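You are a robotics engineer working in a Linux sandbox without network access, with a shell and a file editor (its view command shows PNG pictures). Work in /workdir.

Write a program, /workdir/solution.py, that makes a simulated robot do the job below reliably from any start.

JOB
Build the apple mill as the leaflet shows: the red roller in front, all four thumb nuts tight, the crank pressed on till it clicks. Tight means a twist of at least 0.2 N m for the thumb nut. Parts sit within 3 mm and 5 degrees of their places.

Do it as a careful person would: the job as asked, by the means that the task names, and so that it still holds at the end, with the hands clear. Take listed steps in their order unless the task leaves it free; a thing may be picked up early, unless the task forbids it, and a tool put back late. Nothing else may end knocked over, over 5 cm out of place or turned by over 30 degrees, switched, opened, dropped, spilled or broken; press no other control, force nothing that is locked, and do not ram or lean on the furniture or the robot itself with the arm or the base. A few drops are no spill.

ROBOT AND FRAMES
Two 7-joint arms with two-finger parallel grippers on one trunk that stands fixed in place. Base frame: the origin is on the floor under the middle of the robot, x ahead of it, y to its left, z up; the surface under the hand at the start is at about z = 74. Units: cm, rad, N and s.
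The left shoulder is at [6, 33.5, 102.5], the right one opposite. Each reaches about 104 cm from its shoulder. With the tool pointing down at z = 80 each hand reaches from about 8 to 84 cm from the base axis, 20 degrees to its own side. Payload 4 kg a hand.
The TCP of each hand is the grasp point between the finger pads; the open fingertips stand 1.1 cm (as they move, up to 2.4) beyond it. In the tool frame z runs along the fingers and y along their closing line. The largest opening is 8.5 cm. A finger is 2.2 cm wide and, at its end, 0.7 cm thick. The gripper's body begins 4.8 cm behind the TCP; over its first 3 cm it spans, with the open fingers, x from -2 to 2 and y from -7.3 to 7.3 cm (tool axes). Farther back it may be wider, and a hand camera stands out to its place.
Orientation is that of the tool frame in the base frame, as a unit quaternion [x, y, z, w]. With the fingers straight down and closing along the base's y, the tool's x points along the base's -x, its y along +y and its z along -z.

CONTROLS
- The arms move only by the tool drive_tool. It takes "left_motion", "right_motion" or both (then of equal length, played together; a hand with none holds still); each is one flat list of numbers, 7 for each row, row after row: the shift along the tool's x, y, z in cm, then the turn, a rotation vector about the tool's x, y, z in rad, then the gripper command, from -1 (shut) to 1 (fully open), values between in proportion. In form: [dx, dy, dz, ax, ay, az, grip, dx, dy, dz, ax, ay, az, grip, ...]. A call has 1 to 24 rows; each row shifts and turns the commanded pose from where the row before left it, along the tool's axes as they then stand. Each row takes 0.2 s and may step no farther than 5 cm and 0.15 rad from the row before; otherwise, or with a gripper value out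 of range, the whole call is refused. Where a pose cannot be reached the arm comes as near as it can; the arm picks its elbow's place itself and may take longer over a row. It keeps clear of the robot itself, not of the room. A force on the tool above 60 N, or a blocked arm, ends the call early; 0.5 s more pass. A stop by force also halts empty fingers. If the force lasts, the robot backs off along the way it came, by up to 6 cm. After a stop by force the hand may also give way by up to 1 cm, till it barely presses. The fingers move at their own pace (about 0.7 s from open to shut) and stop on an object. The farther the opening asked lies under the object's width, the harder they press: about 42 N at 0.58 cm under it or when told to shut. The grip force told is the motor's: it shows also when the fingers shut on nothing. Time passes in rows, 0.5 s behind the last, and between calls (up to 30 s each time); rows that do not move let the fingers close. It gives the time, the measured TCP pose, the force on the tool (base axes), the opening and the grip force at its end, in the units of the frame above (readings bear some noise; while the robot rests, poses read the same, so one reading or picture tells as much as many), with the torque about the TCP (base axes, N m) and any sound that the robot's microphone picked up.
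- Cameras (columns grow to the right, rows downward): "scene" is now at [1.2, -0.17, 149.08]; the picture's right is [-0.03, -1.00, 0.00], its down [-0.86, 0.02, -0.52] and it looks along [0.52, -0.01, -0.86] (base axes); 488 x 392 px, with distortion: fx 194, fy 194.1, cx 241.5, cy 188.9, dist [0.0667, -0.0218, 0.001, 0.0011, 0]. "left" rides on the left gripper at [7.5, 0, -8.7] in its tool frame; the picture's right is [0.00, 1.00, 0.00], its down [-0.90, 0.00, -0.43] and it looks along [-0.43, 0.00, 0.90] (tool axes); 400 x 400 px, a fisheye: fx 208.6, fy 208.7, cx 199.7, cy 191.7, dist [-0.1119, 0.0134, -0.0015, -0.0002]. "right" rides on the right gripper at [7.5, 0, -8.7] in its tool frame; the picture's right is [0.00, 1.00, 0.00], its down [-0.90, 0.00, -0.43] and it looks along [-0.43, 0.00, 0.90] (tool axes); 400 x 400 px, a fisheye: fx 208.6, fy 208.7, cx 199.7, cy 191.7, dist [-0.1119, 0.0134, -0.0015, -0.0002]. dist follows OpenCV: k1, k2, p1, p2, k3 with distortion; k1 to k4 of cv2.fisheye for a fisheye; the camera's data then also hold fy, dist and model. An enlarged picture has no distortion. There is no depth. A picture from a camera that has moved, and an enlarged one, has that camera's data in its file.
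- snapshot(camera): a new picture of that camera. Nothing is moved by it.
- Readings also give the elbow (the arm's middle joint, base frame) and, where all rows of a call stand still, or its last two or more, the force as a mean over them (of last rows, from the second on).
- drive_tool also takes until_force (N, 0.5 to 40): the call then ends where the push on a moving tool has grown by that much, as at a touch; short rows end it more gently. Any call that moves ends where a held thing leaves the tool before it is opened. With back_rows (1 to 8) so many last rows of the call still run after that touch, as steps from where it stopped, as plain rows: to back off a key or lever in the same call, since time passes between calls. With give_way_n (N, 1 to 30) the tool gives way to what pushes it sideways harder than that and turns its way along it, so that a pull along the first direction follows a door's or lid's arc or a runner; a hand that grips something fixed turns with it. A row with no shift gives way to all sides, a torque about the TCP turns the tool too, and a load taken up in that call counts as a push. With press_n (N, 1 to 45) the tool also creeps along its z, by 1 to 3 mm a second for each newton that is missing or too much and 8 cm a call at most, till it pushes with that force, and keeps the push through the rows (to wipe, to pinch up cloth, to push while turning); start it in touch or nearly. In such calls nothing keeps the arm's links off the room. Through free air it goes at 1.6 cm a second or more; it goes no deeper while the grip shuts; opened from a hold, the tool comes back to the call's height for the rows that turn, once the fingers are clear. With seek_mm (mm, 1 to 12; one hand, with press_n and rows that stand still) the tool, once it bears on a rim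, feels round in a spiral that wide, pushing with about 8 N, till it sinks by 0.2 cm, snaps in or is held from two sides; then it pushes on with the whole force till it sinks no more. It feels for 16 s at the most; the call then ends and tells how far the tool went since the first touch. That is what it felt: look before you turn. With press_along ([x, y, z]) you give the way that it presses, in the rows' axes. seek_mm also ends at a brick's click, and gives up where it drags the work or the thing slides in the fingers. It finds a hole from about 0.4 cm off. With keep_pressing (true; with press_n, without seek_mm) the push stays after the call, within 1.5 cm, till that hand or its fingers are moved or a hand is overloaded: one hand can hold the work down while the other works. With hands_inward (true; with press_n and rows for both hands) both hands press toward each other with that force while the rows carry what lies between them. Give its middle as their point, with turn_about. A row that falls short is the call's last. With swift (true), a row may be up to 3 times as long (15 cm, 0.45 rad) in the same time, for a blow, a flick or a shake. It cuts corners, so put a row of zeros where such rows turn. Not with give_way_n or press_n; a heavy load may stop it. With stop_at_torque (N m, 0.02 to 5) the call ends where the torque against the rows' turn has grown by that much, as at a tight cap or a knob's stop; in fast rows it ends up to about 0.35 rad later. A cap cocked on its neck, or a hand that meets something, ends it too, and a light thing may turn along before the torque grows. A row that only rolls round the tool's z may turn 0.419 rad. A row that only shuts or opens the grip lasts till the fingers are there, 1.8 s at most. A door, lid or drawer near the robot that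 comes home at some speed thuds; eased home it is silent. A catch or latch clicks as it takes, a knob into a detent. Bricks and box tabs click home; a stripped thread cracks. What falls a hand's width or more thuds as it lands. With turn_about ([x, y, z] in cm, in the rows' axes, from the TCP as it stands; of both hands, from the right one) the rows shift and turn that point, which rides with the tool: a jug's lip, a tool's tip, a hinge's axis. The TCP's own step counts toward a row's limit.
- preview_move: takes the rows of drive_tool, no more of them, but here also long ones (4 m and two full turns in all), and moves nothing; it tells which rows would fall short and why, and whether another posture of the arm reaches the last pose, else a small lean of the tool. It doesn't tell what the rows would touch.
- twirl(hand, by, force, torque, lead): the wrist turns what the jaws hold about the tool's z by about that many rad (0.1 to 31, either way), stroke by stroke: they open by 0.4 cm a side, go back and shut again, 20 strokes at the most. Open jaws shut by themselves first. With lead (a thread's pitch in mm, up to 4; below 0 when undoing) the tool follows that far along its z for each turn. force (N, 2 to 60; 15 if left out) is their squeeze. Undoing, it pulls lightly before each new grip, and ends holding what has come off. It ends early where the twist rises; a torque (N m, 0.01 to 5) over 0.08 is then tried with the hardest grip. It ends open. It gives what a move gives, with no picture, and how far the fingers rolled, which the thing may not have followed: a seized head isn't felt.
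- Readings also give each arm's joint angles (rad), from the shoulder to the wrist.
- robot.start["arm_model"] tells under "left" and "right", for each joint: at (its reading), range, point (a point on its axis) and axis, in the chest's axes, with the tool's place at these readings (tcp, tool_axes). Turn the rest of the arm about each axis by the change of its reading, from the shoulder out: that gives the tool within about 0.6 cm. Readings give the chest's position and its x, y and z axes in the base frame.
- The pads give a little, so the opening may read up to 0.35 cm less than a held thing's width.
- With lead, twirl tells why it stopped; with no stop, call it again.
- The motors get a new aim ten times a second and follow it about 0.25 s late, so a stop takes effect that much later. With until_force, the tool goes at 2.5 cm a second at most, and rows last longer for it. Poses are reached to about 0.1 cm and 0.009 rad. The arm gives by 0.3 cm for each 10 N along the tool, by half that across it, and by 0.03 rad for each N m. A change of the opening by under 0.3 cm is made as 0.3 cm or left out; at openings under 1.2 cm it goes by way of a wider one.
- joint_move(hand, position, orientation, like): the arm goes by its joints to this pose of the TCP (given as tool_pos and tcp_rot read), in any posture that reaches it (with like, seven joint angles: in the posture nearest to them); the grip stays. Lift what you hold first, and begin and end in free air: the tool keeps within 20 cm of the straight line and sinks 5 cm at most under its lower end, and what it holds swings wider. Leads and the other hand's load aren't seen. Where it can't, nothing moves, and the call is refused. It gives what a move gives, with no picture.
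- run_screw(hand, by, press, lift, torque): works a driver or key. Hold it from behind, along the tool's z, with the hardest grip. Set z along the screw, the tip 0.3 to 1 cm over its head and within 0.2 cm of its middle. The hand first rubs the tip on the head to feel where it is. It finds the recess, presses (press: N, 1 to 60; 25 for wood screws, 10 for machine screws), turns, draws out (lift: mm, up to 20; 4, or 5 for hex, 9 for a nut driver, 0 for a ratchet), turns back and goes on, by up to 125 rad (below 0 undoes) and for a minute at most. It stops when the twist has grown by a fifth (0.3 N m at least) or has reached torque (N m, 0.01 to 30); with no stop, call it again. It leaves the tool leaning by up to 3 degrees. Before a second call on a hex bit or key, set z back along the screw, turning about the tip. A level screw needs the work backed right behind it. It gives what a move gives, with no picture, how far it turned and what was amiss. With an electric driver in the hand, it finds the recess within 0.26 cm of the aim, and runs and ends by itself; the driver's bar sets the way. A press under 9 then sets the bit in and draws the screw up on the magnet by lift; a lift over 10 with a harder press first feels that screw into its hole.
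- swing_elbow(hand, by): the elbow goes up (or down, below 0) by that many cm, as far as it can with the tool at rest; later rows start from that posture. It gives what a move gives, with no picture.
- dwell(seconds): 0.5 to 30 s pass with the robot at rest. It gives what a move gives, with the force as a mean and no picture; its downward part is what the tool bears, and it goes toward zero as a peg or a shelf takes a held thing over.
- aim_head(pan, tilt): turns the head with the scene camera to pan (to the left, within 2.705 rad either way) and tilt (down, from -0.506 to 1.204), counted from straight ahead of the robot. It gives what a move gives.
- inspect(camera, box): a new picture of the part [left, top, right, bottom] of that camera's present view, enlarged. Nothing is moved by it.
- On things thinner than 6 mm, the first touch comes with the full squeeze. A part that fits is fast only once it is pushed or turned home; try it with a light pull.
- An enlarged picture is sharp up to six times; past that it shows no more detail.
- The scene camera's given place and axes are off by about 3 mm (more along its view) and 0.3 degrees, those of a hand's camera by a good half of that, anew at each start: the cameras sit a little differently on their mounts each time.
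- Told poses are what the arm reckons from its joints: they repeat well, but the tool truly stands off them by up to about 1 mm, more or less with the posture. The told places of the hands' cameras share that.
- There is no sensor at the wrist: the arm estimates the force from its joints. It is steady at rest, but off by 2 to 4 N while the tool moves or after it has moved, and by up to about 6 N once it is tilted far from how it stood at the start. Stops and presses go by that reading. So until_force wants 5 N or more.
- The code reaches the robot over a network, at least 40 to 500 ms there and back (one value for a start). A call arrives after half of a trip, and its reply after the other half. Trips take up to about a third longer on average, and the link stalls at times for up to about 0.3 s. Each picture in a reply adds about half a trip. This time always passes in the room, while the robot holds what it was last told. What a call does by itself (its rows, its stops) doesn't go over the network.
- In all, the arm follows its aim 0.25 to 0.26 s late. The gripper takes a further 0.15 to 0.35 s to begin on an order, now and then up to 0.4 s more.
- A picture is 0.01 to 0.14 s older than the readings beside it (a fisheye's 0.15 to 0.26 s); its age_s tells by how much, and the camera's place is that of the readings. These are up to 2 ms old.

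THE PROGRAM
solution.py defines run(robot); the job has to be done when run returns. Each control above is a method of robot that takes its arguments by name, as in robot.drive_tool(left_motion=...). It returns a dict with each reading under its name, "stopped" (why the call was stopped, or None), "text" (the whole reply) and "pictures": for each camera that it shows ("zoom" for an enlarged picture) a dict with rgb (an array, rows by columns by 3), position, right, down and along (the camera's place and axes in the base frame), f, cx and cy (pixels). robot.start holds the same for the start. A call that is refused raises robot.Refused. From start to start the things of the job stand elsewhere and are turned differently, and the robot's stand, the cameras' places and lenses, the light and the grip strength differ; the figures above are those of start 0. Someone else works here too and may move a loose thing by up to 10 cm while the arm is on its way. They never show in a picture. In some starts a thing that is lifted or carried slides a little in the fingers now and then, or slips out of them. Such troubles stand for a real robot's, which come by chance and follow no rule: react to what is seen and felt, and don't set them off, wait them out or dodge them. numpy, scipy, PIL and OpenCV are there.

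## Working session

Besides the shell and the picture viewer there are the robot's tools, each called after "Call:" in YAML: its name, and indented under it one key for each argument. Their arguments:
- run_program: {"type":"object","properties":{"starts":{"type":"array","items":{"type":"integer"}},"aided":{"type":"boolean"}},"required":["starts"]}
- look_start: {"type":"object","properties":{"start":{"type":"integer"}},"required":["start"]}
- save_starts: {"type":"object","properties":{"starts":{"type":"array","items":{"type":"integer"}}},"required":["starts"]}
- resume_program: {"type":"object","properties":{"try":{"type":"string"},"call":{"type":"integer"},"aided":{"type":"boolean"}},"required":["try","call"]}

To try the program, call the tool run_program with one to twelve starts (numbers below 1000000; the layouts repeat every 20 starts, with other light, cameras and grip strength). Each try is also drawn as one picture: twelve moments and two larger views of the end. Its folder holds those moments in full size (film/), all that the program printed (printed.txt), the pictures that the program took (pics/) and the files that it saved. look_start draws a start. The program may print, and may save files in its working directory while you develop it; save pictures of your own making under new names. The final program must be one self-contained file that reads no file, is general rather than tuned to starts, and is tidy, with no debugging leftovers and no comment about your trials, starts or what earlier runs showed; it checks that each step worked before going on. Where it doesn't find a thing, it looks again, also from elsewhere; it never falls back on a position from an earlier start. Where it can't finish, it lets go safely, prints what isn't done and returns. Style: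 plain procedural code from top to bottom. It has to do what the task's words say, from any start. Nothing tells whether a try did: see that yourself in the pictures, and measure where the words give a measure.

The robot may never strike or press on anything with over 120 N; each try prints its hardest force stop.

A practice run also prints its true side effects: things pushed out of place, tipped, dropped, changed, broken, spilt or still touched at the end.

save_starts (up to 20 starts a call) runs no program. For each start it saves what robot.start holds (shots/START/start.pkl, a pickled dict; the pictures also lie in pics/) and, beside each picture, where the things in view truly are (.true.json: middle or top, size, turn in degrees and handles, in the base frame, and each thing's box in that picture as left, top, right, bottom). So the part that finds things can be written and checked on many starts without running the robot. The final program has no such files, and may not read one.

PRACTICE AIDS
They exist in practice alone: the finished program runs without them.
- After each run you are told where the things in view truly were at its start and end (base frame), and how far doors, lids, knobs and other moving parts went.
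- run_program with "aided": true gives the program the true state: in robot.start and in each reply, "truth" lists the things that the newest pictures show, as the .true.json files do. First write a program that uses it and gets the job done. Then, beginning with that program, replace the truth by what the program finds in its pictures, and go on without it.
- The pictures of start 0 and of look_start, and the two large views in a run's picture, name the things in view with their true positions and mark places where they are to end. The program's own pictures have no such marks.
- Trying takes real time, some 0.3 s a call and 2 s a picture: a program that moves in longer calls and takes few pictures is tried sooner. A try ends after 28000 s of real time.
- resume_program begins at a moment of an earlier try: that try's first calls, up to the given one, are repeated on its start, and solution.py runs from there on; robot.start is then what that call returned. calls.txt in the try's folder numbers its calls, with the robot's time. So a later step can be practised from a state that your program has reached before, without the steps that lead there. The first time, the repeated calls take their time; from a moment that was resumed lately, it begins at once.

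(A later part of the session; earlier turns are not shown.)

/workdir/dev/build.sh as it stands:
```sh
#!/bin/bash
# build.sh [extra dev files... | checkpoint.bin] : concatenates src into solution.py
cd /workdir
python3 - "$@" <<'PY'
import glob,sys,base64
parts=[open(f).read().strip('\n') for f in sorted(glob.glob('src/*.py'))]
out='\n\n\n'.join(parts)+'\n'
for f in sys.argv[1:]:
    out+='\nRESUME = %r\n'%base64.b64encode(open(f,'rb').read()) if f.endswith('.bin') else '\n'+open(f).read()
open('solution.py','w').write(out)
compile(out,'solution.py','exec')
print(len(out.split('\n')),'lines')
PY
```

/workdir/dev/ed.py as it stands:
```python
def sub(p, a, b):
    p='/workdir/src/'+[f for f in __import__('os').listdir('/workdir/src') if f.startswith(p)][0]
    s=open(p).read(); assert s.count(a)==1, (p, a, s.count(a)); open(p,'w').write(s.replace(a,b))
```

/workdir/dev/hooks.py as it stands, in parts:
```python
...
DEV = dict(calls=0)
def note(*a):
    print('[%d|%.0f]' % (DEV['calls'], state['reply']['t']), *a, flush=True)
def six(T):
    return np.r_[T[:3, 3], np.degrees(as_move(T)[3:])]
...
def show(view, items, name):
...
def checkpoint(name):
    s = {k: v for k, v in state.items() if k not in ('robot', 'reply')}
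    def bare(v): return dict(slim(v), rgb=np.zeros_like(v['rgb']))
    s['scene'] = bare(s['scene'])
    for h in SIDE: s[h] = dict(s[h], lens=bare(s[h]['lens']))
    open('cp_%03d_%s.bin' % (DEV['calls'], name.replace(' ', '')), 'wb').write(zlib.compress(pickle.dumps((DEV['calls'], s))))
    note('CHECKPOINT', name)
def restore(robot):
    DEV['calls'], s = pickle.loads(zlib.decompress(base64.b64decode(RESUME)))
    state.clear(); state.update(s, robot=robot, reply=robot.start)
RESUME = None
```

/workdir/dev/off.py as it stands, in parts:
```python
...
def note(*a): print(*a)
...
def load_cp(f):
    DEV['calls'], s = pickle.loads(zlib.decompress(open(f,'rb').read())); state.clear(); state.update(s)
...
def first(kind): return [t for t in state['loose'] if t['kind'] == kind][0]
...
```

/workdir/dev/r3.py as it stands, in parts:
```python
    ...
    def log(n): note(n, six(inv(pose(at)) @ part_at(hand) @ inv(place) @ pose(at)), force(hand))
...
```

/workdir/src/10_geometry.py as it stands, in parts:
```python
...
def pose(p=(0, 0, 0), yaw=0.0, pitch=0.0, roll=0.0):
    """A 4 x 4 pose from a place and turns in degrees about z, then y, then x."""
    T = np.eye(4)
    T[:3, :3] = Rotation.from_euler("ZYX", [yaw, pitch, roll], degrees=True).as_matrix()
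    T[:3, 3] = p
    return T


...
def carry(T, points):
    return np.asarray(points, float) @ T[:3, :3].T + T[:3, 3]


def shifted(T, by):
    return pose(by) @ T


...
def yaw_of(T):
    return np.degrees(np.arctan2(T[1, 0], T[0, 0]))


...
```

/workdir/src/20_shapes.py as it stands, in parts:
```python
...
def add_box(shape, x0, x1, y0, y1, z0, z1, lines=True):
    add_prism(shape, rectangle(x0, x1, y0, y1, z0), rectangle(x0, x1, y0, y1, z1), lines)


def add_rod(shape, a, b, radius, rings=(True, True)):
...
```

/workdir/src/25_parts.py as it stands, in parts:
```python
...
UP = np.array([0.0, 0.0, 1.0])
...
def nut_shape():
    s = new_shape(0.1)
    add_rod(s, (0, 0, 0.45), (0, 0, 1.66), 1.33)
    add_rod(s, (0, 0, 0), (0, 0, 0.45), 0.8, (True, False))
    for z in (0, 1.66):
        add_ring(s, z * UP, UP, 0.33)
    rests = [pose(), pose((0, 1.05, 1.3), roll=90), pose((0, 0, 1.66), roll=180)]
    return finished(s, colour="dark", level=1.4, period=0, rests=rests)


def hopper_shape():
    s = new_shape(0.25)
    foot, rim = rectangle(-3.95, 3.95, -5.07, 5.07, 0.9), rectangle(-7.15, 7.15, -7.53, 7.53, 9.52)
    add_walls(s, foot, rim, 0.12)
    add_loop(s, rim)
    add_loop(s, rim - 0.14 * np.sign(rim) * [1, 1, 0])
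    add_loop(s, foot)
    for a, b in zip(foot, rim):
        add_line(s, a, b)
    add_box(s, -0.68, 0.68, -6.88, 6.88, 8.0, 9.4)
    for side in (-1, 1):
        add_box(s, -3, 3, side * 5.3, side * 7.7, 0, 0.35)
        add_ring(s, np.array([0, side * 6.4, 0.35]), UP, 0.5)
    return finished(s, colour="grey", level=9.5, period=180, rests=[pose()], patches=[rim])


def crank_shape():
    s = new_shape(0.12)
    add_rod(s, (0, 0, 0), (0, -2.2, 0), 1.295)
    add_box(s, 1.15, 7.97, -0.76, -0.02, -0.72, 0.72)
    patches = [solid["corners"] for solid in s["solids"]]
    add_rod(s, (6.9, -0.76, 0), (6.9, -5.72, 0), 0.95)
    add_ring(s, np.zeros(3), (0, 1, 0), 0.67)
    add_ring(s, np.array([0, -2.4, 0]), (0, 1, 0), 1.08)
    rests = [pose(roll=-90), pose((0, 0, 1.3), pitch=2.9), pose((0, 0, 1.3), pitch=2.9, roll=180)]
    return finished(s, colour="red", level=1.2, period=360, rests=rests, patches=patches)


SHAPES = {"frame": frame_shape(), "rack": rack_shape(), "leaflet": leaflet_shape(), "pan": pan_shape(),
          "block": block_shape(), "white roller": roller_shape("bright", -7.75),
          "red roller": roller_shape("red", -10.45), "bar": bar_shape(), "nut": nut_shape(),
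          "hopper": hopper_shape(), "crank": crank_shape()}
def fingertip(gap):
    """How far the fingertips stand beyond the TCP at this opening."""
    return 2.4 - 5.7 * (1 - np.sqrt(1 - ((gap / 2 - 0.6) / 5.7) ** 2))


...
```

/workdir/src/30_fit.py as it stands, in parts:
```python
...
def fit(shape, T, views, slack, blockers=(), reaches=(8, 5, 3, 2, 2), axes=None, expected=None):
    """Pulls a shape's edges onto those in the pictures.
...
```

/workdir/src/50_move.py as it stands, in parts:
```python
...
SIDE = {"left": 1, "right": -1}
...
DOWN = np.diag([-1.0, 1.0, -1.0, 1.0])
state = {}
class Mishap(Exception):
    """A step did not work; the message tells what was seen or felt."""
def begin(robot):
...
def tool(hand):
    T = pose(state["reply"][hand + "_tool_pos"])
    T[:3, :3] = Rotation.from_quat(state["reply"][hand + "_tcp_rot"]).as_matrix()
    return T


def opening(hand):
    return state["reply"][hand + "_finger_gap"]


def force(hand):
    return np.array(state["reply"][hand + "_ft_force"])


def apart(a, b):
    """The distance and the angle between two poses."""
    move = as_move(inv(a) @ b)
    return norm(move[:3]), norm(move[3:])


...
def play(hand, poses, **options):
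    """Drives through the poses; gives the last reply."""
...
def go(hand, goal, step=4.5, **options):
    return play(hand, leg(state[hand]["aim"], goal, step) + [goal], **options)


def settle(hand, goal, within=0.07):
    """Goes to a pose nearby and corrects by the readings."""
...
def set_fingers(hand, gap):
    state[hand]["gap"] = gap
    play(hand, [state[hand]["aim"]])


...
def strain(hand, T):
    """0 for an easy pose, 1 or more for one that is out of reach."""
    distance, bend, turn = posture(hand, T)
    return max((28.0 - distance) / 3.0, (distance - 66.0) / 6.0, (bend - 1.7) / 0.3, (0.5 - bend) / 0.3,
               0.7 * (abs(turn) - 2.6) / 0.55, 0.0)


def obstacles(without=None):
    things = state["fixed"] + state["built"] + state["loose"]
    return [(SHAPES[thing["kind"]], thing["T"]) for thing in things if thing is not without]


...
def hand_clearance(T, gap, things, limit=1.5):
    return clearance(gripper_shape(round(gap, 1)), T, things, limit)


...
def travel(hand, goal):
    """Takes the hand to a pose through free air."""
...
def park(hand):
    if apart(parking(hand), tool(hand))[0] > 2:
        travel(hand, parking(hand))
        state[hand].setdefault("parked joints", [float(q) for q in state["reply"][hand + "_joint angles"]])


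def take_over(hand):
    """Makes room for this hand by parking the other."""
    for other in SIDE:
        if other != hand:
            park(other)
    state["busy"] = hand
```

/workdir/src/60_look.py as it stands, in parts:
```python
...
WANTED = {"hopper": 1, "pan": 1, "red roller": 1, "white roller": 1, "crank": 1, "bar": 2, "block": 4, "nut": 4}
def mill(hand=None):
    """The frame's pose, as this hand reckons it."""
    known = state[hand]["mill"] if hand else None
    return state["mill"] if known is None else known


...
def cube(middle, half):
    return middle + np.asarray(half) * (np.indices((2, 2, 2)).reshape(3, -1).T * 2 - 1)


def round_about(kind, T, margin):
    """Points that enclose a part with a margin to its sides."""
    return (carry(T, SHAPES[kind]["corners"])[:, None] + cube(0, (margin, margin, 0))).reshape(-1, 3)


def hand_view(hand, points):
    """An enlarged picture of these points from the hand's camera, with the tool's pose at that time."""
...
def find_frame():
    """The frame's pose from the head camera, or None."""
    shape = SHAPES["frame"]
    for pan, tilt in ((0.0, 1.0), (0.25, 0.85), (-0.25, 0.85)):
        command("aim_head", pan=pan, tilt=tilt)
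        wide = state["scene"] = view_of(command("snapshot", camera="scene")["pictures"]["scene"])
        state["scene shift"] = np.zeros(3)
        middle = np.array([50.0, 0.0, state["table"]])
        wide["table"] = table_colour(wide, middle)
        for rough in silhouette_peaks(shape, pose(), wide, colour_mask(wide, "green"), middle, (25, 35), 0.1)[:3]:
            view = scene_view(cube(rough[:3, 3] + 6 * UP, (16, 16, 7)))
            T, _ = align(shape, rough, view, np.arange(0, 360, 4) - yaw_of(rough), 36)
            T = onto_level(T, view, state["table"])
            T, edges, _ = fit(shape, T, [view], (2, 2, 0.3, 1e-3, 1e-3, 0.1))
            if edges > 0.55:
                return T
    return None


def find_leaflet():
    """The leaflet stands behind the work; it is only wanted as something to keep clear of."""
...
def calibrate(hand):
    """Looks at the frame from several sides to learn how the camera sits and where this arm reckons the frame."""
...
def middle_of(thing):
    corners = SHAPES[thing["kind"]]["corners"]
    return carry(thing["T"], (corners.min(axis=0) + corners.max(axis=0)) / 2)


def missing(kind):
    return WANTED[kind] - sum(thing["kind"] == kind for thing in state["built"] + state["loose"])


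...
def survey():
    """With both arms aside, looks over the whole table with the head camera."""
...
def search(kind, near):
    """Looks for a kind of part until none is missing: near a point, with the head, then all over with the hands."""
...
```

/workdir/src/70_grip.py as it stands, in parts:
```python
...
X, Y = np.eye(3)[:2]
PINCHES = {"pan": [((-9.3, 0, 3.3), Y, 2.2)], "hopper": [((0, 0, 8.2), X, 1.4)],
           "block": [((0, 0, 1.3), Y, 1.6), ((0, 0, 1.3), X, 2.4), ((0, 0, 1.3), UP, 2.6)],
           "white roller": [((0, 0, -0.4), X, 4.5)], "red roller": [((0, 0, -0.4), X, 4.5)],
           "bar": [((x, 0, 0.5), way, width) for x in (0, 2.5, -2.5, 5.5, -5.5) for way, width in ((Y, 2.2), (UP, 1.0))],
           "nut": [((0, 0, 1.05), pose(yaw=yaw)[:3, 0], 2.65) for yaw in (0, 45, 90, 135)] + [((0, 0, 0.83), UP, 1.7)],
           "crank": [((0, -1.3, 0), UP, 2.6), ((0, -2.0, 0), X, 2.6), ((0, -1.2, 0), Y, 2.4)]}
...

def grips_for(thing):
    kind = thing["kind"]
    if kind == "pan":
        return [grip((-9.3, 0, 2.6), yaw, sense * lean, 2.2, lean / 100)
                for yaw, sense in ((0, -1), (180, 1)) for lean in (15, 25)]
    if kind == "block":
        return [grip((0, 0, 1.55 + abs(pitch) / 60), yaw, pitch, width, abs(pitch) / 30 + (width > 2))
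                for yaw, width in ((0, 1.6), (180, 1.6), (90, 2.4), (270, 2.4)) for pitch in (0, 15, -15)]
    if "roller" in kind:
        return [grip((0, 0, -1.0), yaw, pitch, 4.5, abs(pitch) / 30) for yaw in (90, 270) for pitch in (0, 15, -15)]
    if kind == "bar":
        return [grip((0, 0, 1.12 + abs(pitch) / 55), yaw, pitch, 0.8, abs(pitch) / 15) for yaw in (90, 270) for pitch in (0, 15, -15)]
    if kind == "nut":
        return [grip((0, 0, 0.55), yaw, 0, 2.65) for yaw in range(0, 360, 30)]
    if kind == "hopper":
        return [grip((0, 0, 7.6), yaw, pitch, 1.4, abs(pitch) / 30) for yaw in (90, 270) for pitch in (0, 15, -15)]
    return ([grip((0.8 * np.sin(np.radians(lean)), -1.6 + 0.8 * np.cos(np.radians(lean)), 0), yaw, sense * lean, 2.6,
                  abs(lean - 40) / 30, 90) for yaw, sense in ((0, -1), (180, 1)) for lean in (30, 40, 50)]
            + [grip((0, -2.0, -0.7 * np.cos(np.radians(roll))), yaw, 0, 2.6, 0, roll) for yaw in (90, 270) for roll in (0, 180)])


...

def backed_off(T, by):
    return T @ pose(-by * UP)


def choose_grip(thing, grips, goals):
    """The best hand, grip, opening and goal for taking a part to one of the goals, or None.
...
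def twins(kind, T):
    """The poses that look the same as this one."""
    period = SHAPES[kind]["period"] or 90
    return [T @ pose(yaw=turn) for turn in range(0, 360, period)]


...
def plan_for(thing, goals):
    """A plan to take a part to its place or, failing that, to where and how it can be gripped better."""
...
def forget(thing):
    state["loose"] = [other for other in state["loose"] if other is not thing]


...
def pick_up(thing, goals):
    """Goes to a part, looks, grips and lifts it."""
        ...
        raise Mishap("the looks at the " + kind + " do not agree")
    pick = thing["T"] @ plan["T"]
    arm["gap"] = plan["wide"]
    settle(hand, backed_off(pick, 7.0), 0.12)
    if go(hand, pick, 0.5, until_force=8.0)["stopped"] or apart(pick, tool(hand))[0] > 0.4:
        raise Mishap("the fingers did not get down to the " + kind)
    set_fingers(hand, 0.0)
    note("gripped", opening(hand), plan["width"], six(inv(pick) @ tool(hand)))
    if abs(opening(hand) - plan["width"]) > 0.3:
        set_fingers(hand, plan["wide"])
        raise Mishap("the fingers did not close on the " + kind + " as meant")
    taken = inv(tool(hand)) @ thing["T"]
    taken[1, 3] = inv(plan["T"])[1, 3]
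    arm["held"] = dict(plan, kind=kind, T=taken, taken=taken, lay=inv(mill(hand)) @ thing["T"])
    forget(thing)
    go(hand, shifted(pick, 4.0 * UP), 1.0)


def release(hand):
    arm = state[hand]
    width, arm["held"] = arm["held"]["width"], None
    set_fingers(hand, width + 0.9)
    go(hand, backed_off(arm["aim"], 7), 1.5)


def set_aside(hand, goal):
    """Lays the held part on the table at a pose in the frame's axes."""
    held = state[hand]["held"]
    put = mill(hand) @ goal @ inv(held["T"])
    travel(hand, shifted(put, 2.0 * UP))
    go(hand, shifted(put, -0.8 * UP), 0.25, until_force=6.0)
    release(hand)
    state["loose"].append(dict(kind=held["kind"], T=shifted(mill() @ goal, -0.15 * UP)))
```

View /tmp/a.jpg

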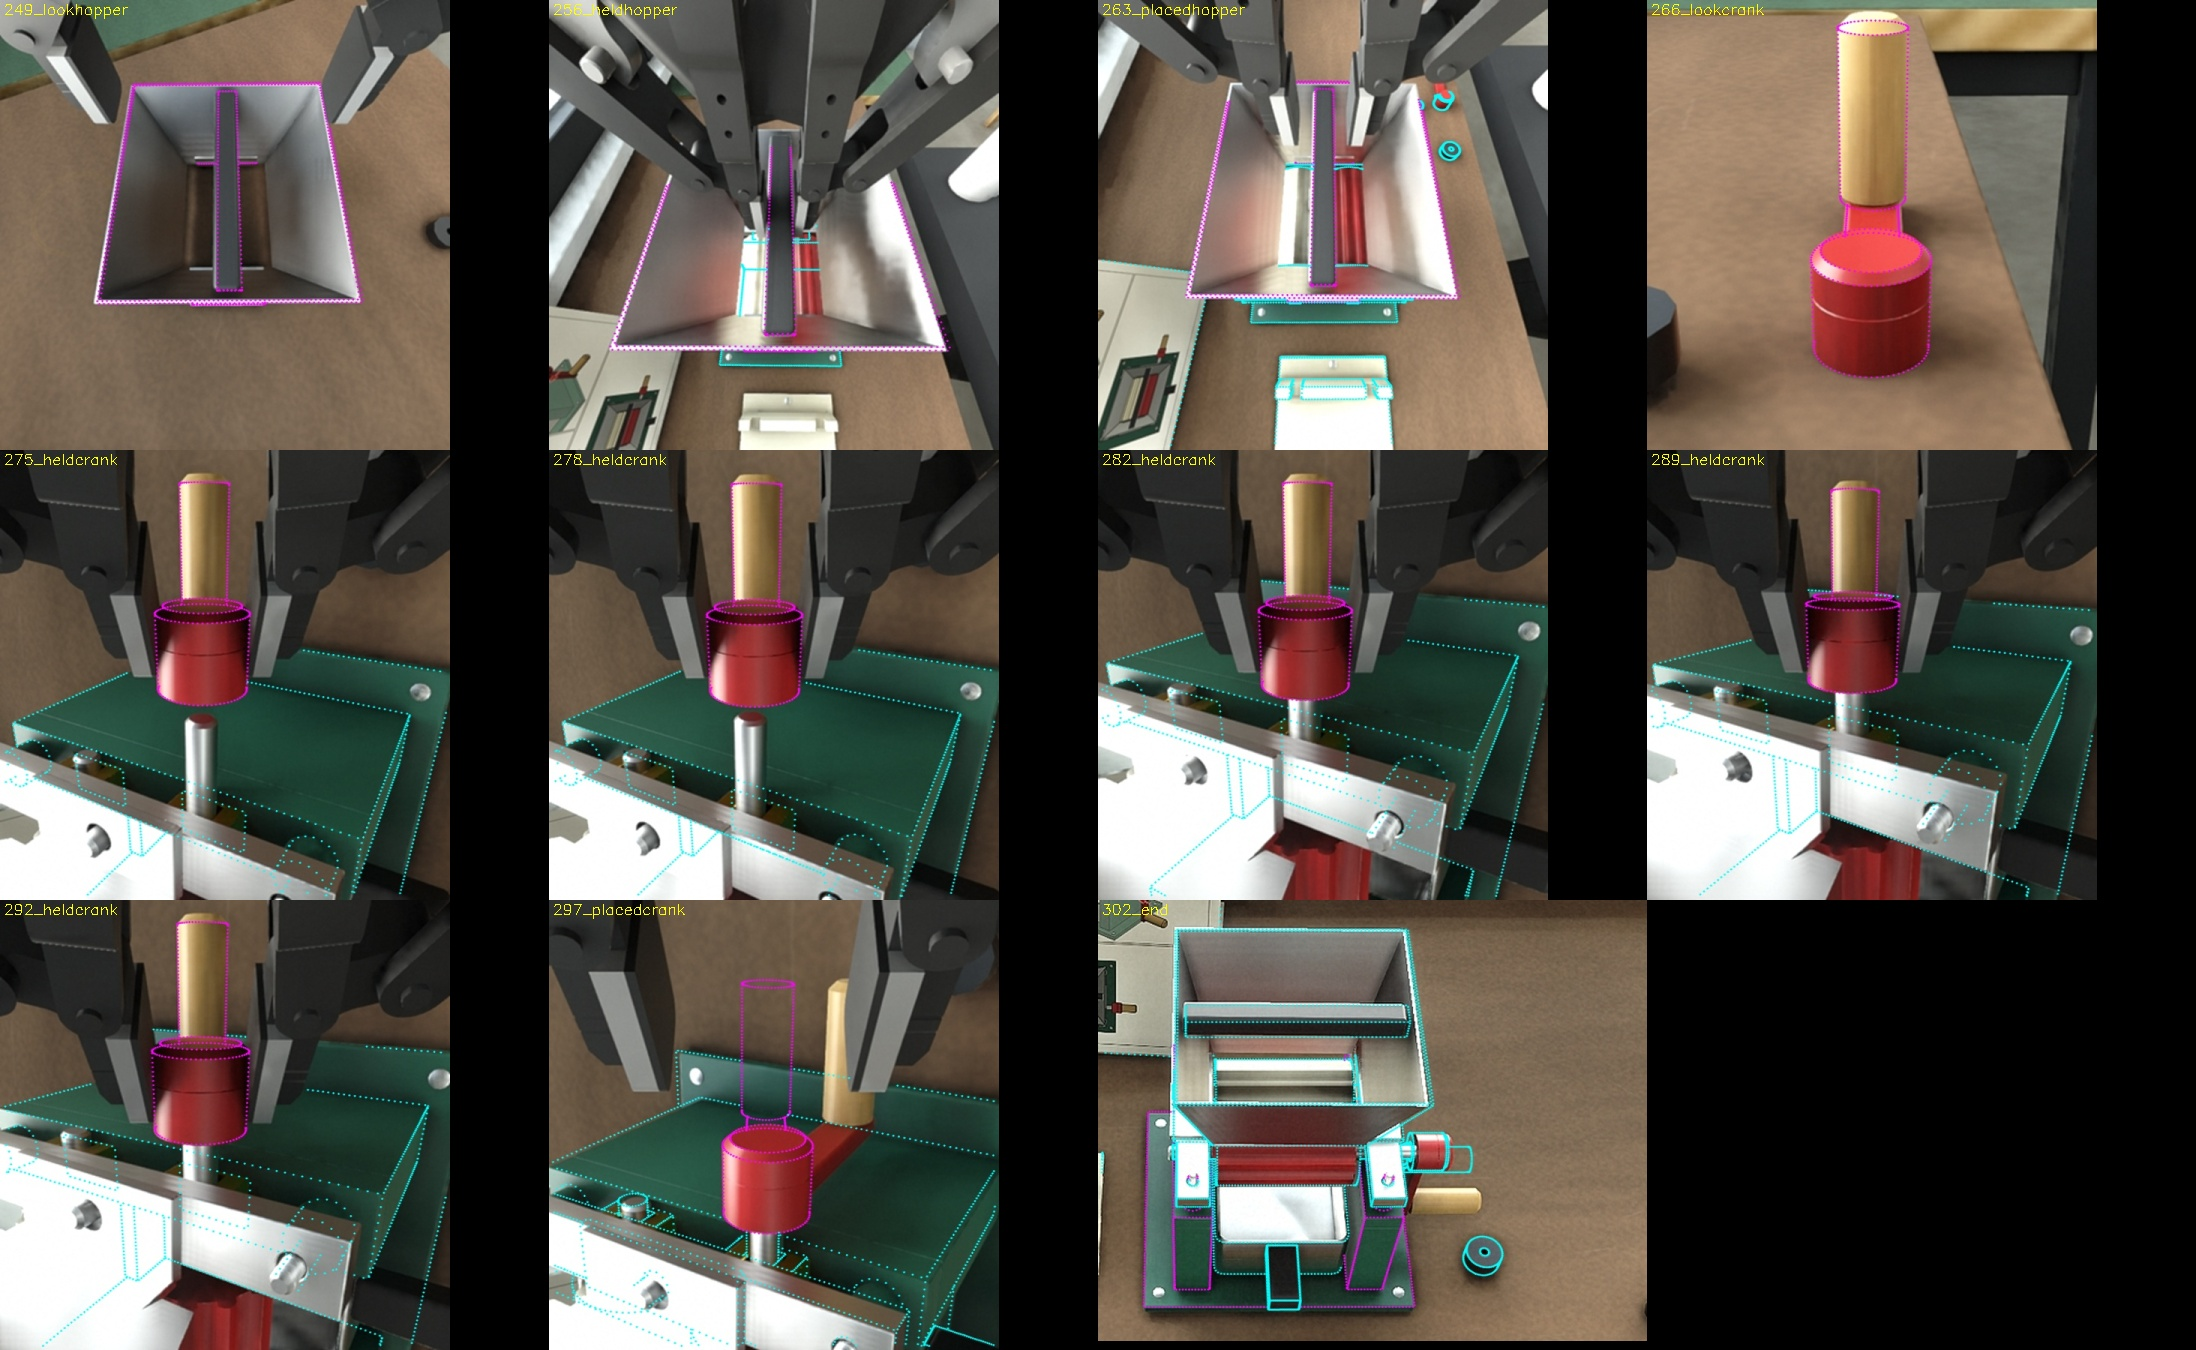

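```bash
cd /workdir && python3 - <<'E'
exec(open('/workdir/dev/ed.py').read())
sub('25', "add_box(s, -0.68, 0.68, -6.88, 6.88, 8.0, 9.4)", "add_box(s, -0.77, 0.77, -6.88, 6.88, 8.0, 9.38)")
sub('25', "add_rod(s, (6.9, -0.76, 0), (6.9, -5.72, 0), 0.95)", "add_rod(s, (6.9, -0.76, 0), (6.9, -5.72, 0), 0.93)")
sub('25', "    add_rod(s, (0, 0, 0.45), (0, 0, 1.66), 1.33)", "    add_rod(s, (0, 0, 0.45), (0, 0, 1.68), 1.33)")
sub('25', "    for z in (0, 1.66):", "    for z in (0, 1.68):")
sub('25', "pose((0, 0, 1.66), roll=180)", "pose((0, 0, 1.68), roll=180)")
s=open('/workdir/src/70_grip.py').read()
a=s.index('PINCHES = {'); b=s.index('def backed_off')
s=s[:a]+'''PINCHES = {"pan": [((-9.3, 0, 3.3), Y, 2.2)], "hopper": [((0, 0, 8.2), X, 1.6)],
           "block": [((0, 0, 1.3), Y, 1.6), ((0, 0, 1.3), X, 2.4), ((0, 0, 1.3), UP, 2.6)],
           "white roller": [((0, 0, -0.4), X, 4.5)], "red roller": [((0, 0, -0.4), X, 4.5)],
           "bar": [((x, 0, 0.5), way, width) for x in (0, 2.5, -2.5, 5.5, -5.5) for way, width in ((Y, 2.2), (UP, 1.0))],
           "nut": [((0, 0, 1.05), pose(yaw=yaw)[:3, 0], 2.65) for yaw in range(0, 180, 30)] + [((0, 0, 0.84), UP, 1.7)],
           "crank": [((0, -1.3, 0), UP, 2.6), ((0, -2.0, 0), X, 2.6), ((0, -1.2, 0), Y, 2.4),
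                     ((6.9, -3.5, 0), X, 1.9), ((6.9, -3.5, 0), UP, 1.9), ((3.6, -0.4, 0), Y, 0.8)]}


def grip(tip, yaw, pitch, width, cost=0.0, roll=0.0):
    """A way to hold a part: the tool's pose in the part's axes, with the fingertips at tip."""
    T = pose(tip, roll=roll) @ pose(yaw=yaw, pitch=pitch) @ DOWN @ pose(-fingertip(width) * UP)
    return dict(T=T, width=width, cost=cost)


def grips_for(kind):
    """The ways to hold a part that serve to put it in."""
    leans = (0, 15, -15)
    if kind == "pan":
        return [grip((-9.3, 0, 2.6), yaw, sense * lean, 2.2, lean / 100) for yaw, sense in ((0, -1), (180, 1)) for lean in (15, 25)]
    if kind == "block":
        return [grip((0, 0, 1.55 + abs(lean) / 60), yaw, lean, width, abs(lean) / 30 + (width > 2))
                for yaw, width in ((0, 1.6), (180, 1.6), (90, 2.4), (270, 2.4)) for lean in leans]
    if kind == "bar":
        return [grip((0, 0, 1.12 + abs(lean) / 55), yaw, lean, 0.8, abs(lean) / 15) for yaw in (90, 270) for lean in leans]
    if kind == "nut":
        return [grip((0, 0, 0.55), yaw, 0, 2.65) for yaw in range(0, 360, 30)]
    if kind == "hopper":
        return [grip((0, 0, 7.6), yaw, lean, 1.6, abs(lean) / 30) for yaw in (90, 270) for lean in leans]
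    if kind == "crank":
        flat = [grip((0.5, -1.0, 0), yaw, sense * lean, 2.6, abs(lean - 40) / 30, 90)
                for yaw, sense in ((0, -1), (180, 1)) for lean in (30, 40, 50)]
        return flat + [grip((0, -1.9, -0.45 * up), yaw, sense * up * lean, 2.6, abs(lean - 30) / 30, 90 - 90 * up)
                       for up in (1, -1) for yaw, sense in ((90, -1), (270, 1)) for lean in (22, 30)]
    return [grip((0, 0, -1.0), yaw, lean, 4.5, abs(lean) / 30) for yaw in (90, 270) for lean in leans]


def rough_grips(thing):
    """Ways to take a part however it lies, with the fingers closing level; they only serve to lay it better."""
    T, grips = thing["T"], []
    pinches = [(carry(T, point), T[:3, :3] @ closing, width, 0.0) for point, closing, width in PINCHES[thing["kind"]]]
    if thing["kind"] == "block":
        lines = [pose(yaw=yaw)[:3, 0] for yaw in range(0, 180, 15)]
        pinches += [(middle_of(thing), line, np.ptp(carry(T, SHAPES["block"]["corners"]) @ line), 2.0) for line in lines]
    for point, line, width, cost in pinches:
        heading = np.degrees(np.arctan2(line[1], line[0]))
        for yaw in (heading - 90, heading + 90) if abs(line[2]) < 0.25 else ():
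            for lean in (0, 15, -15, 30, -30, 40, -40, 50, -50) if cost == 0 else (0, 15, -15):
                tip = point + 0.6 * pose(yaw=yaw, pitch=lean)[:3, :3] @ -UP
                tip[2] = max(tip[2], state["table"] + 0.25 + 1.1 * abs(np.sin(np.radians(lean))))
                way = grip(tip, yaw, lean, width, cost + abs(lean) / 60)
                grips.append(dict(way, T=inv(T) @ way["T"]))
    return grips


'''+s[b:]
s=s.replace('grips_for(thing)','grips_for(thing["kind"])')
s=s.replace('''    if abs(opening(hand) - plan["width"]) > 0.3:
''','''    if abs(opening(hand) - plan["width"]) > (0.4 * plan["width"] if plan["aside"] else 0.3):
''')
s=s.replace('''    arm["held"] = dict(plan, kind=kind, T=taken, taken=taken, lay=inv(mill(hand)) @ thing["T"])
''','''    lay = shifted(inv(mill(hand)) @ thing["T"], 0.15 * UP)
    arm["held"] = dict(plan, kind=kind, T=taken, taken=taken, lay=lay, perched=thing.get("perched"), failures=0)
''')
s=s.replace('''    state["loose"].append(dict(kind=held["kind"], T=shifted(mill() @ goal, -0.15 * UP)))''','''    perched = held["perched"] and goal is held["lay"]
    state["loose"].append(dict(kind=held["kind"], T=shifted(mill() @ goal, -0.15 * UP), perched=perched))''')
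open('/workdir/src/70_grip.py','w').write(s)
E
cat > src/80_place.py <<'E'
# ---------------------------------------------------------------- putting in

HOVER = {"block": 1.8, "white roller": 1.8, "red roller": 1.8, "bar": 2.5, "nut": 1.6, "hopper": 1.8}


def fit_held(held, view):
    """The held part's pose in a picture, where it was taken or else where it has slid to; and how well it fits."""
    shape, at = SHAPES[held["kind"]], view["tool"]
    reaches = (14, 8, 5, 3, 2, 2)
    part, edges, _ = fit(shape, at @ held["T"], [view], (0.15, 0.05, 0.03, 0.01, 0.03, 0.02), obstacles(), reaches, at, at @ held["taken"])
    starts = [shifted(at @ held["T"], -sunk * UP) for sunk in (0, 0.4, 0.8)]
    slid, more, _ = max((fit(shape, T, [view], (0.5, 0.05, 0.5, 0.02, 0.2, 0.05), obstacles(), reaches, at) for T in starts),
                        key=lambda found: found[1])
    note("   wide", round(edges, 2), round(more, 2), six(inv(at) @ slid @ inv(held["taken"])))
    if more > edges + 0.06:
        held["taken"] = inv(at) @ slid
        return slid, more
    return part, edges


def see_held(hand, place):
    """One picture of the held part and the frame renews the poses of both."""
    arm = state[hand]
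    held, frame, goal = arm["held"], SHAPES["frame"], mill(hand) @ place
    shape = SHAPES[held["kind"]]
    view = hand_view(hand, np.vstack([round_about(held["kind"], tool(hand) @ held["T"], 0.5), cube(goal[:3, 3], (4.5, 4.5, 1))]))
    part, edges = fit_held(held, view)
    held["T"] = inv(view["tool"]) @ part
    others = [(s, at) for s, at in obstacles() if s is not frame] + [(shape, part)]
    arm["seen"], frame_edges, m = fit(frame, mill(hand), [view], (0.08, 0.08, 0.03, 0.001, 0.001, 0.002), others, axes=pose(goal[:3, 3]))
    note("held", round(edges, 2), six(held["T"] @ inv(held["taken"])), "frame", round(frame_edges, 2), m, carry(arm["seen"] @ inv(mill(hand)), goal[:3, 3]) - goal[:3, 3], round(yaw_of(arm["seen"]) - yaw_of(mill(hand)), 2), true_of(held["kind"], part))
    show(view, [(shape, part), (frame, arm["seen"])], "held " + held["kind"])
    if edges < 0.35:
        raise Mishap("the " + held["kind"] + " does not lie in the fingers as it was taken")


def tool_for(hand, place):
    """The tool's pose that has the held part at this pose in the frame's axes."""
    return state[hand]["seen"] @ place @ inv(state[hand]["held"]["T"])


def part_at(hand):
    """The held part's pose in the frame's axes."""
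    return inv(state[hand]["seen"]) @ tool(hand) @ state[hand]["held"]["T"]


def line_up(hand, place):
    """Brings the held part to a pose in free air, by pictures."""
    state[hand]["seen"] = mill(hand)
    travel(hand, tool_for(hand, place))
    for _ in range(3):
        see_held(hand, place)
        distance, angle = apart(part_at(hand), place)
        note("off", six(inv(place) @ part_at(hand)))
        settle(hand, tool_for(hand, place))
        if distance < 0.2 and angle < 0.025:
            break


def short_of(hand, place, way):
    return (place - part_at(hand))[:3, 3] @ way


def press(hand, way, newtons, rows=2, **options):
    """Pushes along a direction of the frame's axes; gives the reply's text."""
    along = [float(v) for v in tool(hand)[:3, :3].T @ mill(hand)[:3, :3] @ way]
    return play(hand, [state[hand]["aim"]] * rows, press_n=newtons, press_along=along, **options)["text"]


def feel_in(hand, place, way, enough):
    """Moves the held part along a direction to within enough of its place, feeling for the way in if it meets a rim."""
    go(hand, tool_for(hand, shifted(place, 0.5 * way)), 0.2, until_force=7.0)
    note("down", six(inv(place) @ part_at(hand)), force(hand))
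    if short_of(hand, place, way) > enough:
        caught = "held from two sides" in press(hand, way, 10.0, seek_mm=3.0)
        note("seek", six(inv(place) @ part_at(hand)), force(hand))
        if short_of(hand, place, way) > enough + 0.3 * caught:
            raise Mishap("the " + state[hand]["held"]["kind"] + " did not go in")


def look_at_place(hand, kind, place, starts, slack):
    """Fits a part that was let go, from starts near its place; gives its pose in the frame's axes."""
    shape, frame = SHAPES[kind], SHAPES["frame"]
    view = hand_view(hand, round_about(kind, mill(hand) @ place, 2.5))
    found = [fit(shape, mill(hand) @ T, [view], slack, obstacles(), (14, 8, 5, 3, 2, 2)) for T in starts]
    seen, edges, _ = found[int(np.argmax([edges + 0.08 * (i == 0) for i, (_, edges, _) in enumerate(found)]))]
    note("placed", kind, np.array([f[1] for f in found]), (inv(mill(hand)) @ seen - place)[:3, 3], six(inv(mill(hand) @ place) @ seen)[3:], true_of(kind, seen))
    show(view, [(shape, seen)] + obstacles(), "placed " + kind)
    if edges < 0.42:
        state["lost"] = dict(kind=kind, T=mill() @ place)
        raise Mishap("the " + kind + " is not to be seen in its place")
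    return inv(mill(hand)) @ seen


def take_again(kind, seen, why):
    state["loose"].append(dict(kind=kind, T=mill() @ seen, perched=True))
    raise Mishap("the " + kind + " " + why)


def check_place(hand, kind, place):
    seen = look_at_place(hand, kind, place, [shifted(place, rise * UP) for rise in (0, 0.5, 1.0, 1.5)], (0.1, 0.1, 0.2, 0.03, 0.03, 0.03))
    distance, angle = apart(place, seen)
    if distance > 0.35 or angle > 0.07:
        take_again(kind, seen, "does not sit in its place")


def slide_in_pan(hand, place):
    """Lowers the pan between the walls and slides it back to its stop."""
    line_up(hand, shifted(place, (-4, 0, 11.5)))
    go(hand, tool_for(hand, shifted(place, (-4, 0, 0.35))), 1.0, until_force=8.0)
    if short_of(hand, place, -UP) > 1.0:
        raise Mishap("the pan met something between the walls")
    go(hand, tool_for(hand, shifted(place, (0.6, 0, max(short_of(hand, place, -UP) - 0.1, 0.25)))), 0.3, until_force=6.0)
    note("slid", six(inv(place) @ part_at(hand)), force(hand))
    if short_of(hand, place, X) > 0.3:
        raise Mishap("the pan did not reach its stop")
    go(hand, shifted(state[hand]["aim"], -1.2 * UP), 0.15, until_force=6.0)
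    release(hand)
    check_place(hand, "pan", place)


def lower_in(hand, kind, place):
    line_up(hand, shifted(place, HOVER[kind] * UP))
    feel_in(hand, place, -UP, 0.25)
    release(hand)
    check_place(hand, kind, place)


def turn_nut(hand, by, torque):
    """Twirls the nut between the fingers; tells whether the twist rose to the torque."""
    reply = command("twirl", hand=hand, by=by, force=20.0, torque=torque, lead=1.0)
    state[hand].update(aim=tool(hand), gap=opening(hand), held=None)
    return "rose to the torque" in reply["text"]


def screw_on(hand, place):
    """Sets the nut on its stud and turns it till it sits on the bar and is tight."""
    arm, seen = state[hand], shifted(place, 0.6 * UP)
    line_up(hand, shifted(place, HOVER["nut"] * UP))
    feel_in(hand, place, -UP, 0.8)
    height = 0.6 + fingertip(2.65)
    for _ in range(8):
        stopped = turn_nut(hand, 31.0, 0.35)
        starts = [shifted(place, rise * UP) for rise in (max(seen[2, 3] - place[2, 3] - 0.2, 0), 0, 0.5)]
        seen = look_at_place(hand, "nut", place, starts, (0.06, 0.06, 0.4, 0.02, 0.02, 0.001))
        settle(hand, pose(carry(arm["seen"], np.r_[place[:2, 3], seen[2, 3] + height]), yaw_of(tool(hand) @ DOWN)) @ DOWN, 0.1)
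        if stopped and seen[2, 3] - place[2, 3] < 0.2:
            turn_nut(hand, 1.0, 0.5)
            return go(hand, backed_off(arm["aim"], 7), 1.5)
    take_again("nut", seen, "did not come tight")


def press_on_crank(hand, place):
    """Slides the crank onto the shaft and presses till it clicks."""
    line_up(hand, shifted(place, -2.2 * Y))
    feel_in(hand, place, Y, 0.25)
    for newtons in (18.0, 28.0, 38.0, 45.0, 45.0):
        clicked = any(word in press(hand, Y, newtons, 5) for word in ("snap", "click"))
        note("press", newtons, six(inv(place) @ part_at(hand)), force(hand))
        if clicked:
            break
    go(hand, tool_for(hand, place), 0.2)
    if not clicked:
        raise Mishap("the crank did not click")
    release(hand)


def hang_crank(hand, at):
    """Takes the crank by its handle, so that it hangs straight down, and draws its roller back to the middle."""
    place, arm = pose(at, pitch=90), state[hand]
    handle = mill(hand) @ place @ grip((7.4, -3.0, 0), 0, -45, 1.9, roll=90)["T"]
    arm["gap"] = 7.0
    travel(hand, backed_off(handle, 9))
    for _ in range(3):
        command("dwell", seconds=3.0)
        starts = [place @ pose(pitch=swing) for swing in (0, 4, -4, 8, -8, 12, -12, 18, -18)]
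        seen = look_at_place(hand, "crank", place, starts, (0.04, 0.4, 0.04, 0.01, 0.1, 0.01))
        off = seen[1, 3] - at[1]
        if abs(off) < 0.13 and apart(place, seen)[1] < 0.04:
            return
        go(hand, shifted(handle, off * Y), 0.5, until_force=8.0)
        set_fingers(hand, 1.5)
        go(hand, handle, 0.1, until_force=10.0)
        set_fingers(hand, 7.0)
        go(hand, backed_off(handle, 9), 1.5)


def put_in(hand, at):
    held = state[hand]["held"]
    kind, place = held["kind"], held["goal"]
    if kind == "pan":
        slide_in_pan(hand, place)
    elif kind == "nut":
        screw_on(hand, place)
    elif kind == "crank":
        press_on_crank(hand, place)
        hang_crank(hand, at)
        place = pose(at, pitch=90)
    else:
        lower_in(hand, kind, place)
    state["built"].append(dict(kind=kind, T=mill(hand) @ place))
E
cat > src/90_job.py <<'E'
# ---------------------------------------------------------------- the job

STEPS = ([("pan", (0.1, 0, 0.8))]
         + [("block", (x, y, 9.7)) for x in (2.6, -2.6) for y in (6.4, -6.4)]
         + [("white roller", (2.6, 0, 11.6)), ("red roller", (-2.6, 0, 11.6))]
         + [("bar", (0, y, 12.3)) for y in (6.4, -6.4)]
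         + [("nut", (x, y, 13.3)) for x, y in ((6.2, 6.4), (-6.2, -6.4), (-6.2, 6.4), (6.2, -6.4))]
         + [("hopper", (0, 0, 13.3)), ("crank", (-2.6, -9.1, 11.6))])


def goals_for(kind, at):
    """The poses in the frame's axes that will do for a part, each with a cost."""
    if kind == "red roller":
        return [(abs(abs(pitch) - 45) / 30, pose(at, pitch=pitch)) for pitch in (-60, -45, -30, 30, 45, 60)]
    if kind == "crank":
        return [(abs(swing) / 60, pose(at, pitch=90 + swing)) for swing in range(-90, 91, 15)]
    return [(0.0, twin) for twin in twins(kind, pose(at))]


def prepare():
    """Finds the frame and the parts, and learns how the hands' cameras sit."""
    for hand in SIDE:
        park(hand)
    state["mill"] = find_frame()
    state["fixed"].append(dict(kind="frame", T=state["mill"]))
    state["fixed"].append(dict(kind="leaflet", T=find_leaflet()))
    survey()
    for hand in ("right", "left"):
        take_over(hand)
        calibrate(hand)
    for kind in WANTED:
        if missing(kind) > 0:
            search(kind, carry(mill(), (15, 0, 0)))
    note("frame", six(mill("left")), six(mill("right")), {k: missing(k) for k in WANTED if missing(k)})


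def back_out():
    """After a mishap, takes the hand a little way out of the work."""
    hand = state["busy"]
    arm = state[hand]
    if arm["held"]:
        arm["held"]["failures"] += 1
        go(hand, shifted(arm["aim"], 2.5 * (-Y if arm["held"]["kind"] == "crank" else UP)), 1.0)
    elif hand_clearance(arm["aim"], arm["gap"], obstacles(), 4.0) < 4.0:
        go(hand, backed_off(arm["aim"], 6), 1.5)


def fetch(kind, goals):
    """Picks up the handiest part of a kind, after looking for any that has gone missing."""
    lost, state["lost"] = state["lost"], None
    if lost:
        forget(lost)
        search(lost["kind"], middle_of(lost))
    if not any(thing["kind"] == kind for thing in state["loose"]) and not lost:
        search(kind, mill()[:3, 3])
    things = [thing for thing in state["loose"] if thing["kind"] == kind]
    if not things:
        raise Mishap("no " + kind + " is in sight")
    things = [thing for thing in things if thing.get("perched")] or things
    plans = [choose_grip(thing, grips_for(kind), goals) for thing in things] if len(things) > 1 else [None]
    pick_up(things[int(np.argmin([plan["cost"] if plan else np.inf for plan in plans]))], goals)


def install(kind, at):
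    """Gets one part into its place; gives None, or else what went wrong last."""
    trouble, troubled = None, False
    for _ in range(12):
        try:
            if troubled:
                troubled = False
                back_out()
            if not state[state["busy"]]["held"]:
                fetch(kind, goals_for(kind, at))
            hand = state["busy"]
            held = state[hand]["held"]
            if held["failures"] > 2:
                set_aside(hand, held["lay"])
            elif held["aside"]:
                set_aside(hand, held["goal"])
            else:
                put_in(hand, at)
                return None
        except (Mishap, state["robot"].Refused) as mishap:
            note("MISHAP", mishap)
            trouble, troubled = mishap, True
    return trouble or "it could not be gripped well"


def clear_hands():
    """Lays down whatever is still held and parks both arms."""
    for hand in sorted(SIDE, key=lambda hand: hand != state["busy"]):
        try:
            if state[hand]["held"]:
                back_out()
                set_aside(hand, state[hand]["held"]["lay"])
            park(hand)
        except (Mishap, state["robot"].Refused) as mishap:
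            print("The", hand, "hand is not parked:", mishap)


def run(robot):
    begin(robot)
    try:
        prepare()
        trouble = None
    except (Mishap, robot.Refused) as mishap:
        trouble = mishap
    for kind, at in STEPS:
        trouble = trouble or install(kind, at)
    clear_hands()
    if trouble:
        print("Stopped:", trouble)
        print("Not done:", ", ".join(kind for kind, _ in STEPS[len(state["built"]):]))
    else:
        print("The apple mill is built.")
E
python3 - <<'E'
exec(open('/workdir/dev/ed.py').read())
sub('60', """                return T
    return None
""", """                return T
    raise Mishap("the frame is not in sight")
""")
sub('60', "The frame's pose from the head camera, or None.", "The frame's pose from the head camera.")
E
cat >> dev/hooks.py <<'E'
NAMES = {'pulp pan': 'pan', 'bearing block': 'block', 'drive roller': 'red roller', 'idle roller': 'white roller', 'clamp bar': 'bar', 'apple hopper': 'hopper', 'thumb nut': 'nut', 'mill crank': 'crank', 'mill leaflet': 'leaflet'}
def true_of(kind, T):
    tr = DEV.get('truth')
    if not tr: return ''
    m = middle_of(dict(kind=kind, T=T))
    c = [t for t in tr if NAMES.get(t['name']) == kind]
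    if not c: return 'TRUE none'
    t = min(c, key=lambda t: norm(m - t['centre']))
    return 'TRUE %s yaw %s tilt %s' % (np.array(t['centre']) - m, t['yaw'], t['tilt'])
_command2 = command
def command(name, **k):
    r = _command2(name, **k)
    if r.get('truth'): DEV['truth'] = r['truth']['things'] if isinstance(r['truth'], dict) else r['truth']
    return r
_install = install
def install(kind, at):
    r = _install(kind, at)
    checkpoint(kind) if r is None else note('GAVE UP', kind)
    return r
_prepare = prepare
def prepare():
    _prepare(); checkpoint('ready')
_run = run
def run(robot):
    if not RESUME: return _run(robot)
    restore(robot)
    for kind, at in STEPS[len(state['built']):]:
        if install(kind, at): break
    clear_hands()
E
cat > dev/t8.py <<'E'
exec(open('/workdir/dev/off.py').read())
import time
load_cp('/workdir/runs/016_start1/cp_175_block.bin')
th=first('block'); t=time.time()
p=plan_for(th,goals_for(*STEPS[4])); print(time.time()-t, p and (p['hand'],p['aside'],p['width'],p['wide'],p['cost'],six(th['T']@p['T']),six(p['goal'])))
for g in grips_for('crank'): print(g['T'][:3,3], g['T'][:3,2], g['T'][:3,1])
state['built']=[dict(kind=k,T=mill()@pose(at)) for k,at in STEPS[:14]]
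th=first('crank'); state['loose']=[th]
for busy in SIDE:
    state['busy']=busy; t=time.time()
    p=plan_for(th,goals_for(*STEPS[14])); print(time.time()-t, p and (p['hand'],p['aside'],p['width'],p['wide'],p['cost'],(th['T']@p['T'])[:3,2],six(p['goal']),(p['goal']@p['T'])[:3,2]))
at=STEPS[14][1]; handle=mill()@pose(at,pitch=90)@grip((7.4,-3.0,0),0,-45,1.9,roll=90)['T']; print(handle, strain('right',handle), strain('left',handle),hand_clearance(handle,7.0,obstacles()+[(SHAPES['crank'],mill()@pose(at,pitch=90))],5))
E
python3 dev/t8.py
```

```text
6.5964508056640625 ('right', True, np.float64(2.85114883797619), np.float64(5.25114883797619), np.float64(0.5583516823276993), array([ 47.18,   4.77,  76.94, 119.27, 119.27, -15.7 ]), array([-17.04,  32.96,   0.15,   0.  ,   0.  ,  90.  ]))
[-0.68 -3.04  0.  ] [ 0.5   0.87 -0.  ] [0. 0. 1.]
[-1.01 -2.81  0.  ] [ 0.64  0.77 -0.  ] [0. 0. 1.]
[-1.31 -2.51  0.  ] [ 0.77  0.64 -0.  ] [0. 0. 1.]
[-0.68 -3.04  0.  ] [ 0.5   0.87 -0.  ] [-0. -0. -1.]
[-1.01 -2.81  0.  ] [ 0.64  0.77 -0.  ] [-0. -0. -1.]
[-1.31 -2.51  0.  ] [ 0.77  0.64 -0.  ] [-0. -0. -1.]
[-0.   -2.78  1.74] [ 0.    0.37 -0.93] [-1.  0.  0.]
[-0.   -3.08  1.59] [ 0.    0.5  -0.87] [-1.  0.  0.]
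[-0.   -2.78  1.74] [ 0.    0.37 -0.93] [ 1. -0.  0.]
[-0.   -3.08  1.59] [ 0.    0.5  -0.87] [ 1. -0.  0.]
[ 0.   -2.78 -1.74] [-0.    0.37  0.93] [-1. -0.  0.]
[ 0.   -3.08 -1.59] [-0.    0.5   0.87] [-1. -0.  0.]
[ 0.   -2.78 -1.74] [-0.    0.37  0.93] [ 1.  0. -0.]
[ 0.   -3.08 -1.59] [-0.    0.5   0.87] [ 1.  0. -0.]
0.1310889720916748 ('right', False, 2.6, np.float64(5.0), np.float64(-0.15396231629859047), array([ 0.38,  0.33, -0.86]), array([-2.6, -9.1, 11.6,  0. , 45. ,  0. ]), array([-0.61,  0.5 , -0.61]))
0.13107085227966309 ('right', False, 2.6, np.float64(5.0), np.float64(-0.6539623162985904), array([ 0.38,  0.33, -0.86]), array([-2.6, -9.1, 11.6,  0. , 45. ,  0. ]), array([-0.61,  0.5 , -0.61]))
[[ -0.     1.    -0.    41.42]
 [  0.71   0.     0.71 -20.82]
 [  0.71  -0.    -0.71  79.85]
 [  0.     0.     0.     1.  ]] 0.05327751366335102 3.0055807133536567 2.515012229535949
```

```bash
cd /workdir && python3 - <<'E'
p='dev/hooks.py'; s=open(p).read()
s=s.replace("""    print('[%d|%.0f]' % (DEV['calls'], state['reply']['t']), *a, flush=True)""","""    with open('log.txt', 'a') as f: print('[%d|%.0f]' % (DEV['calls'], state['reply']['t']), *a, file=f)""")
open(p,'w').write(s)
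E
cat > dev/sum.sh <<'E'
#!/bin/bash
# sum.sh run... : the telling lines of tries
for r in "$@"; do r=$(basename $r); echo "== $r $(tail -1 /workdir/runs/$r/log.txt | cut -c1-60) $(tail -2 /workdir/runs/$r/printed.txt | tr '\n' ' ' | cut -c1-200)"; grep -E "${P:-MISHAP|GAVE|aside|left the tool|\{.+\}|heard}" /workdir/runs/$r/log.txt | cut -c1-${W:-130} | head -${N:-14}; done
E
dev/build.sh dev/hooks.py
```

```text
1668 lines
```

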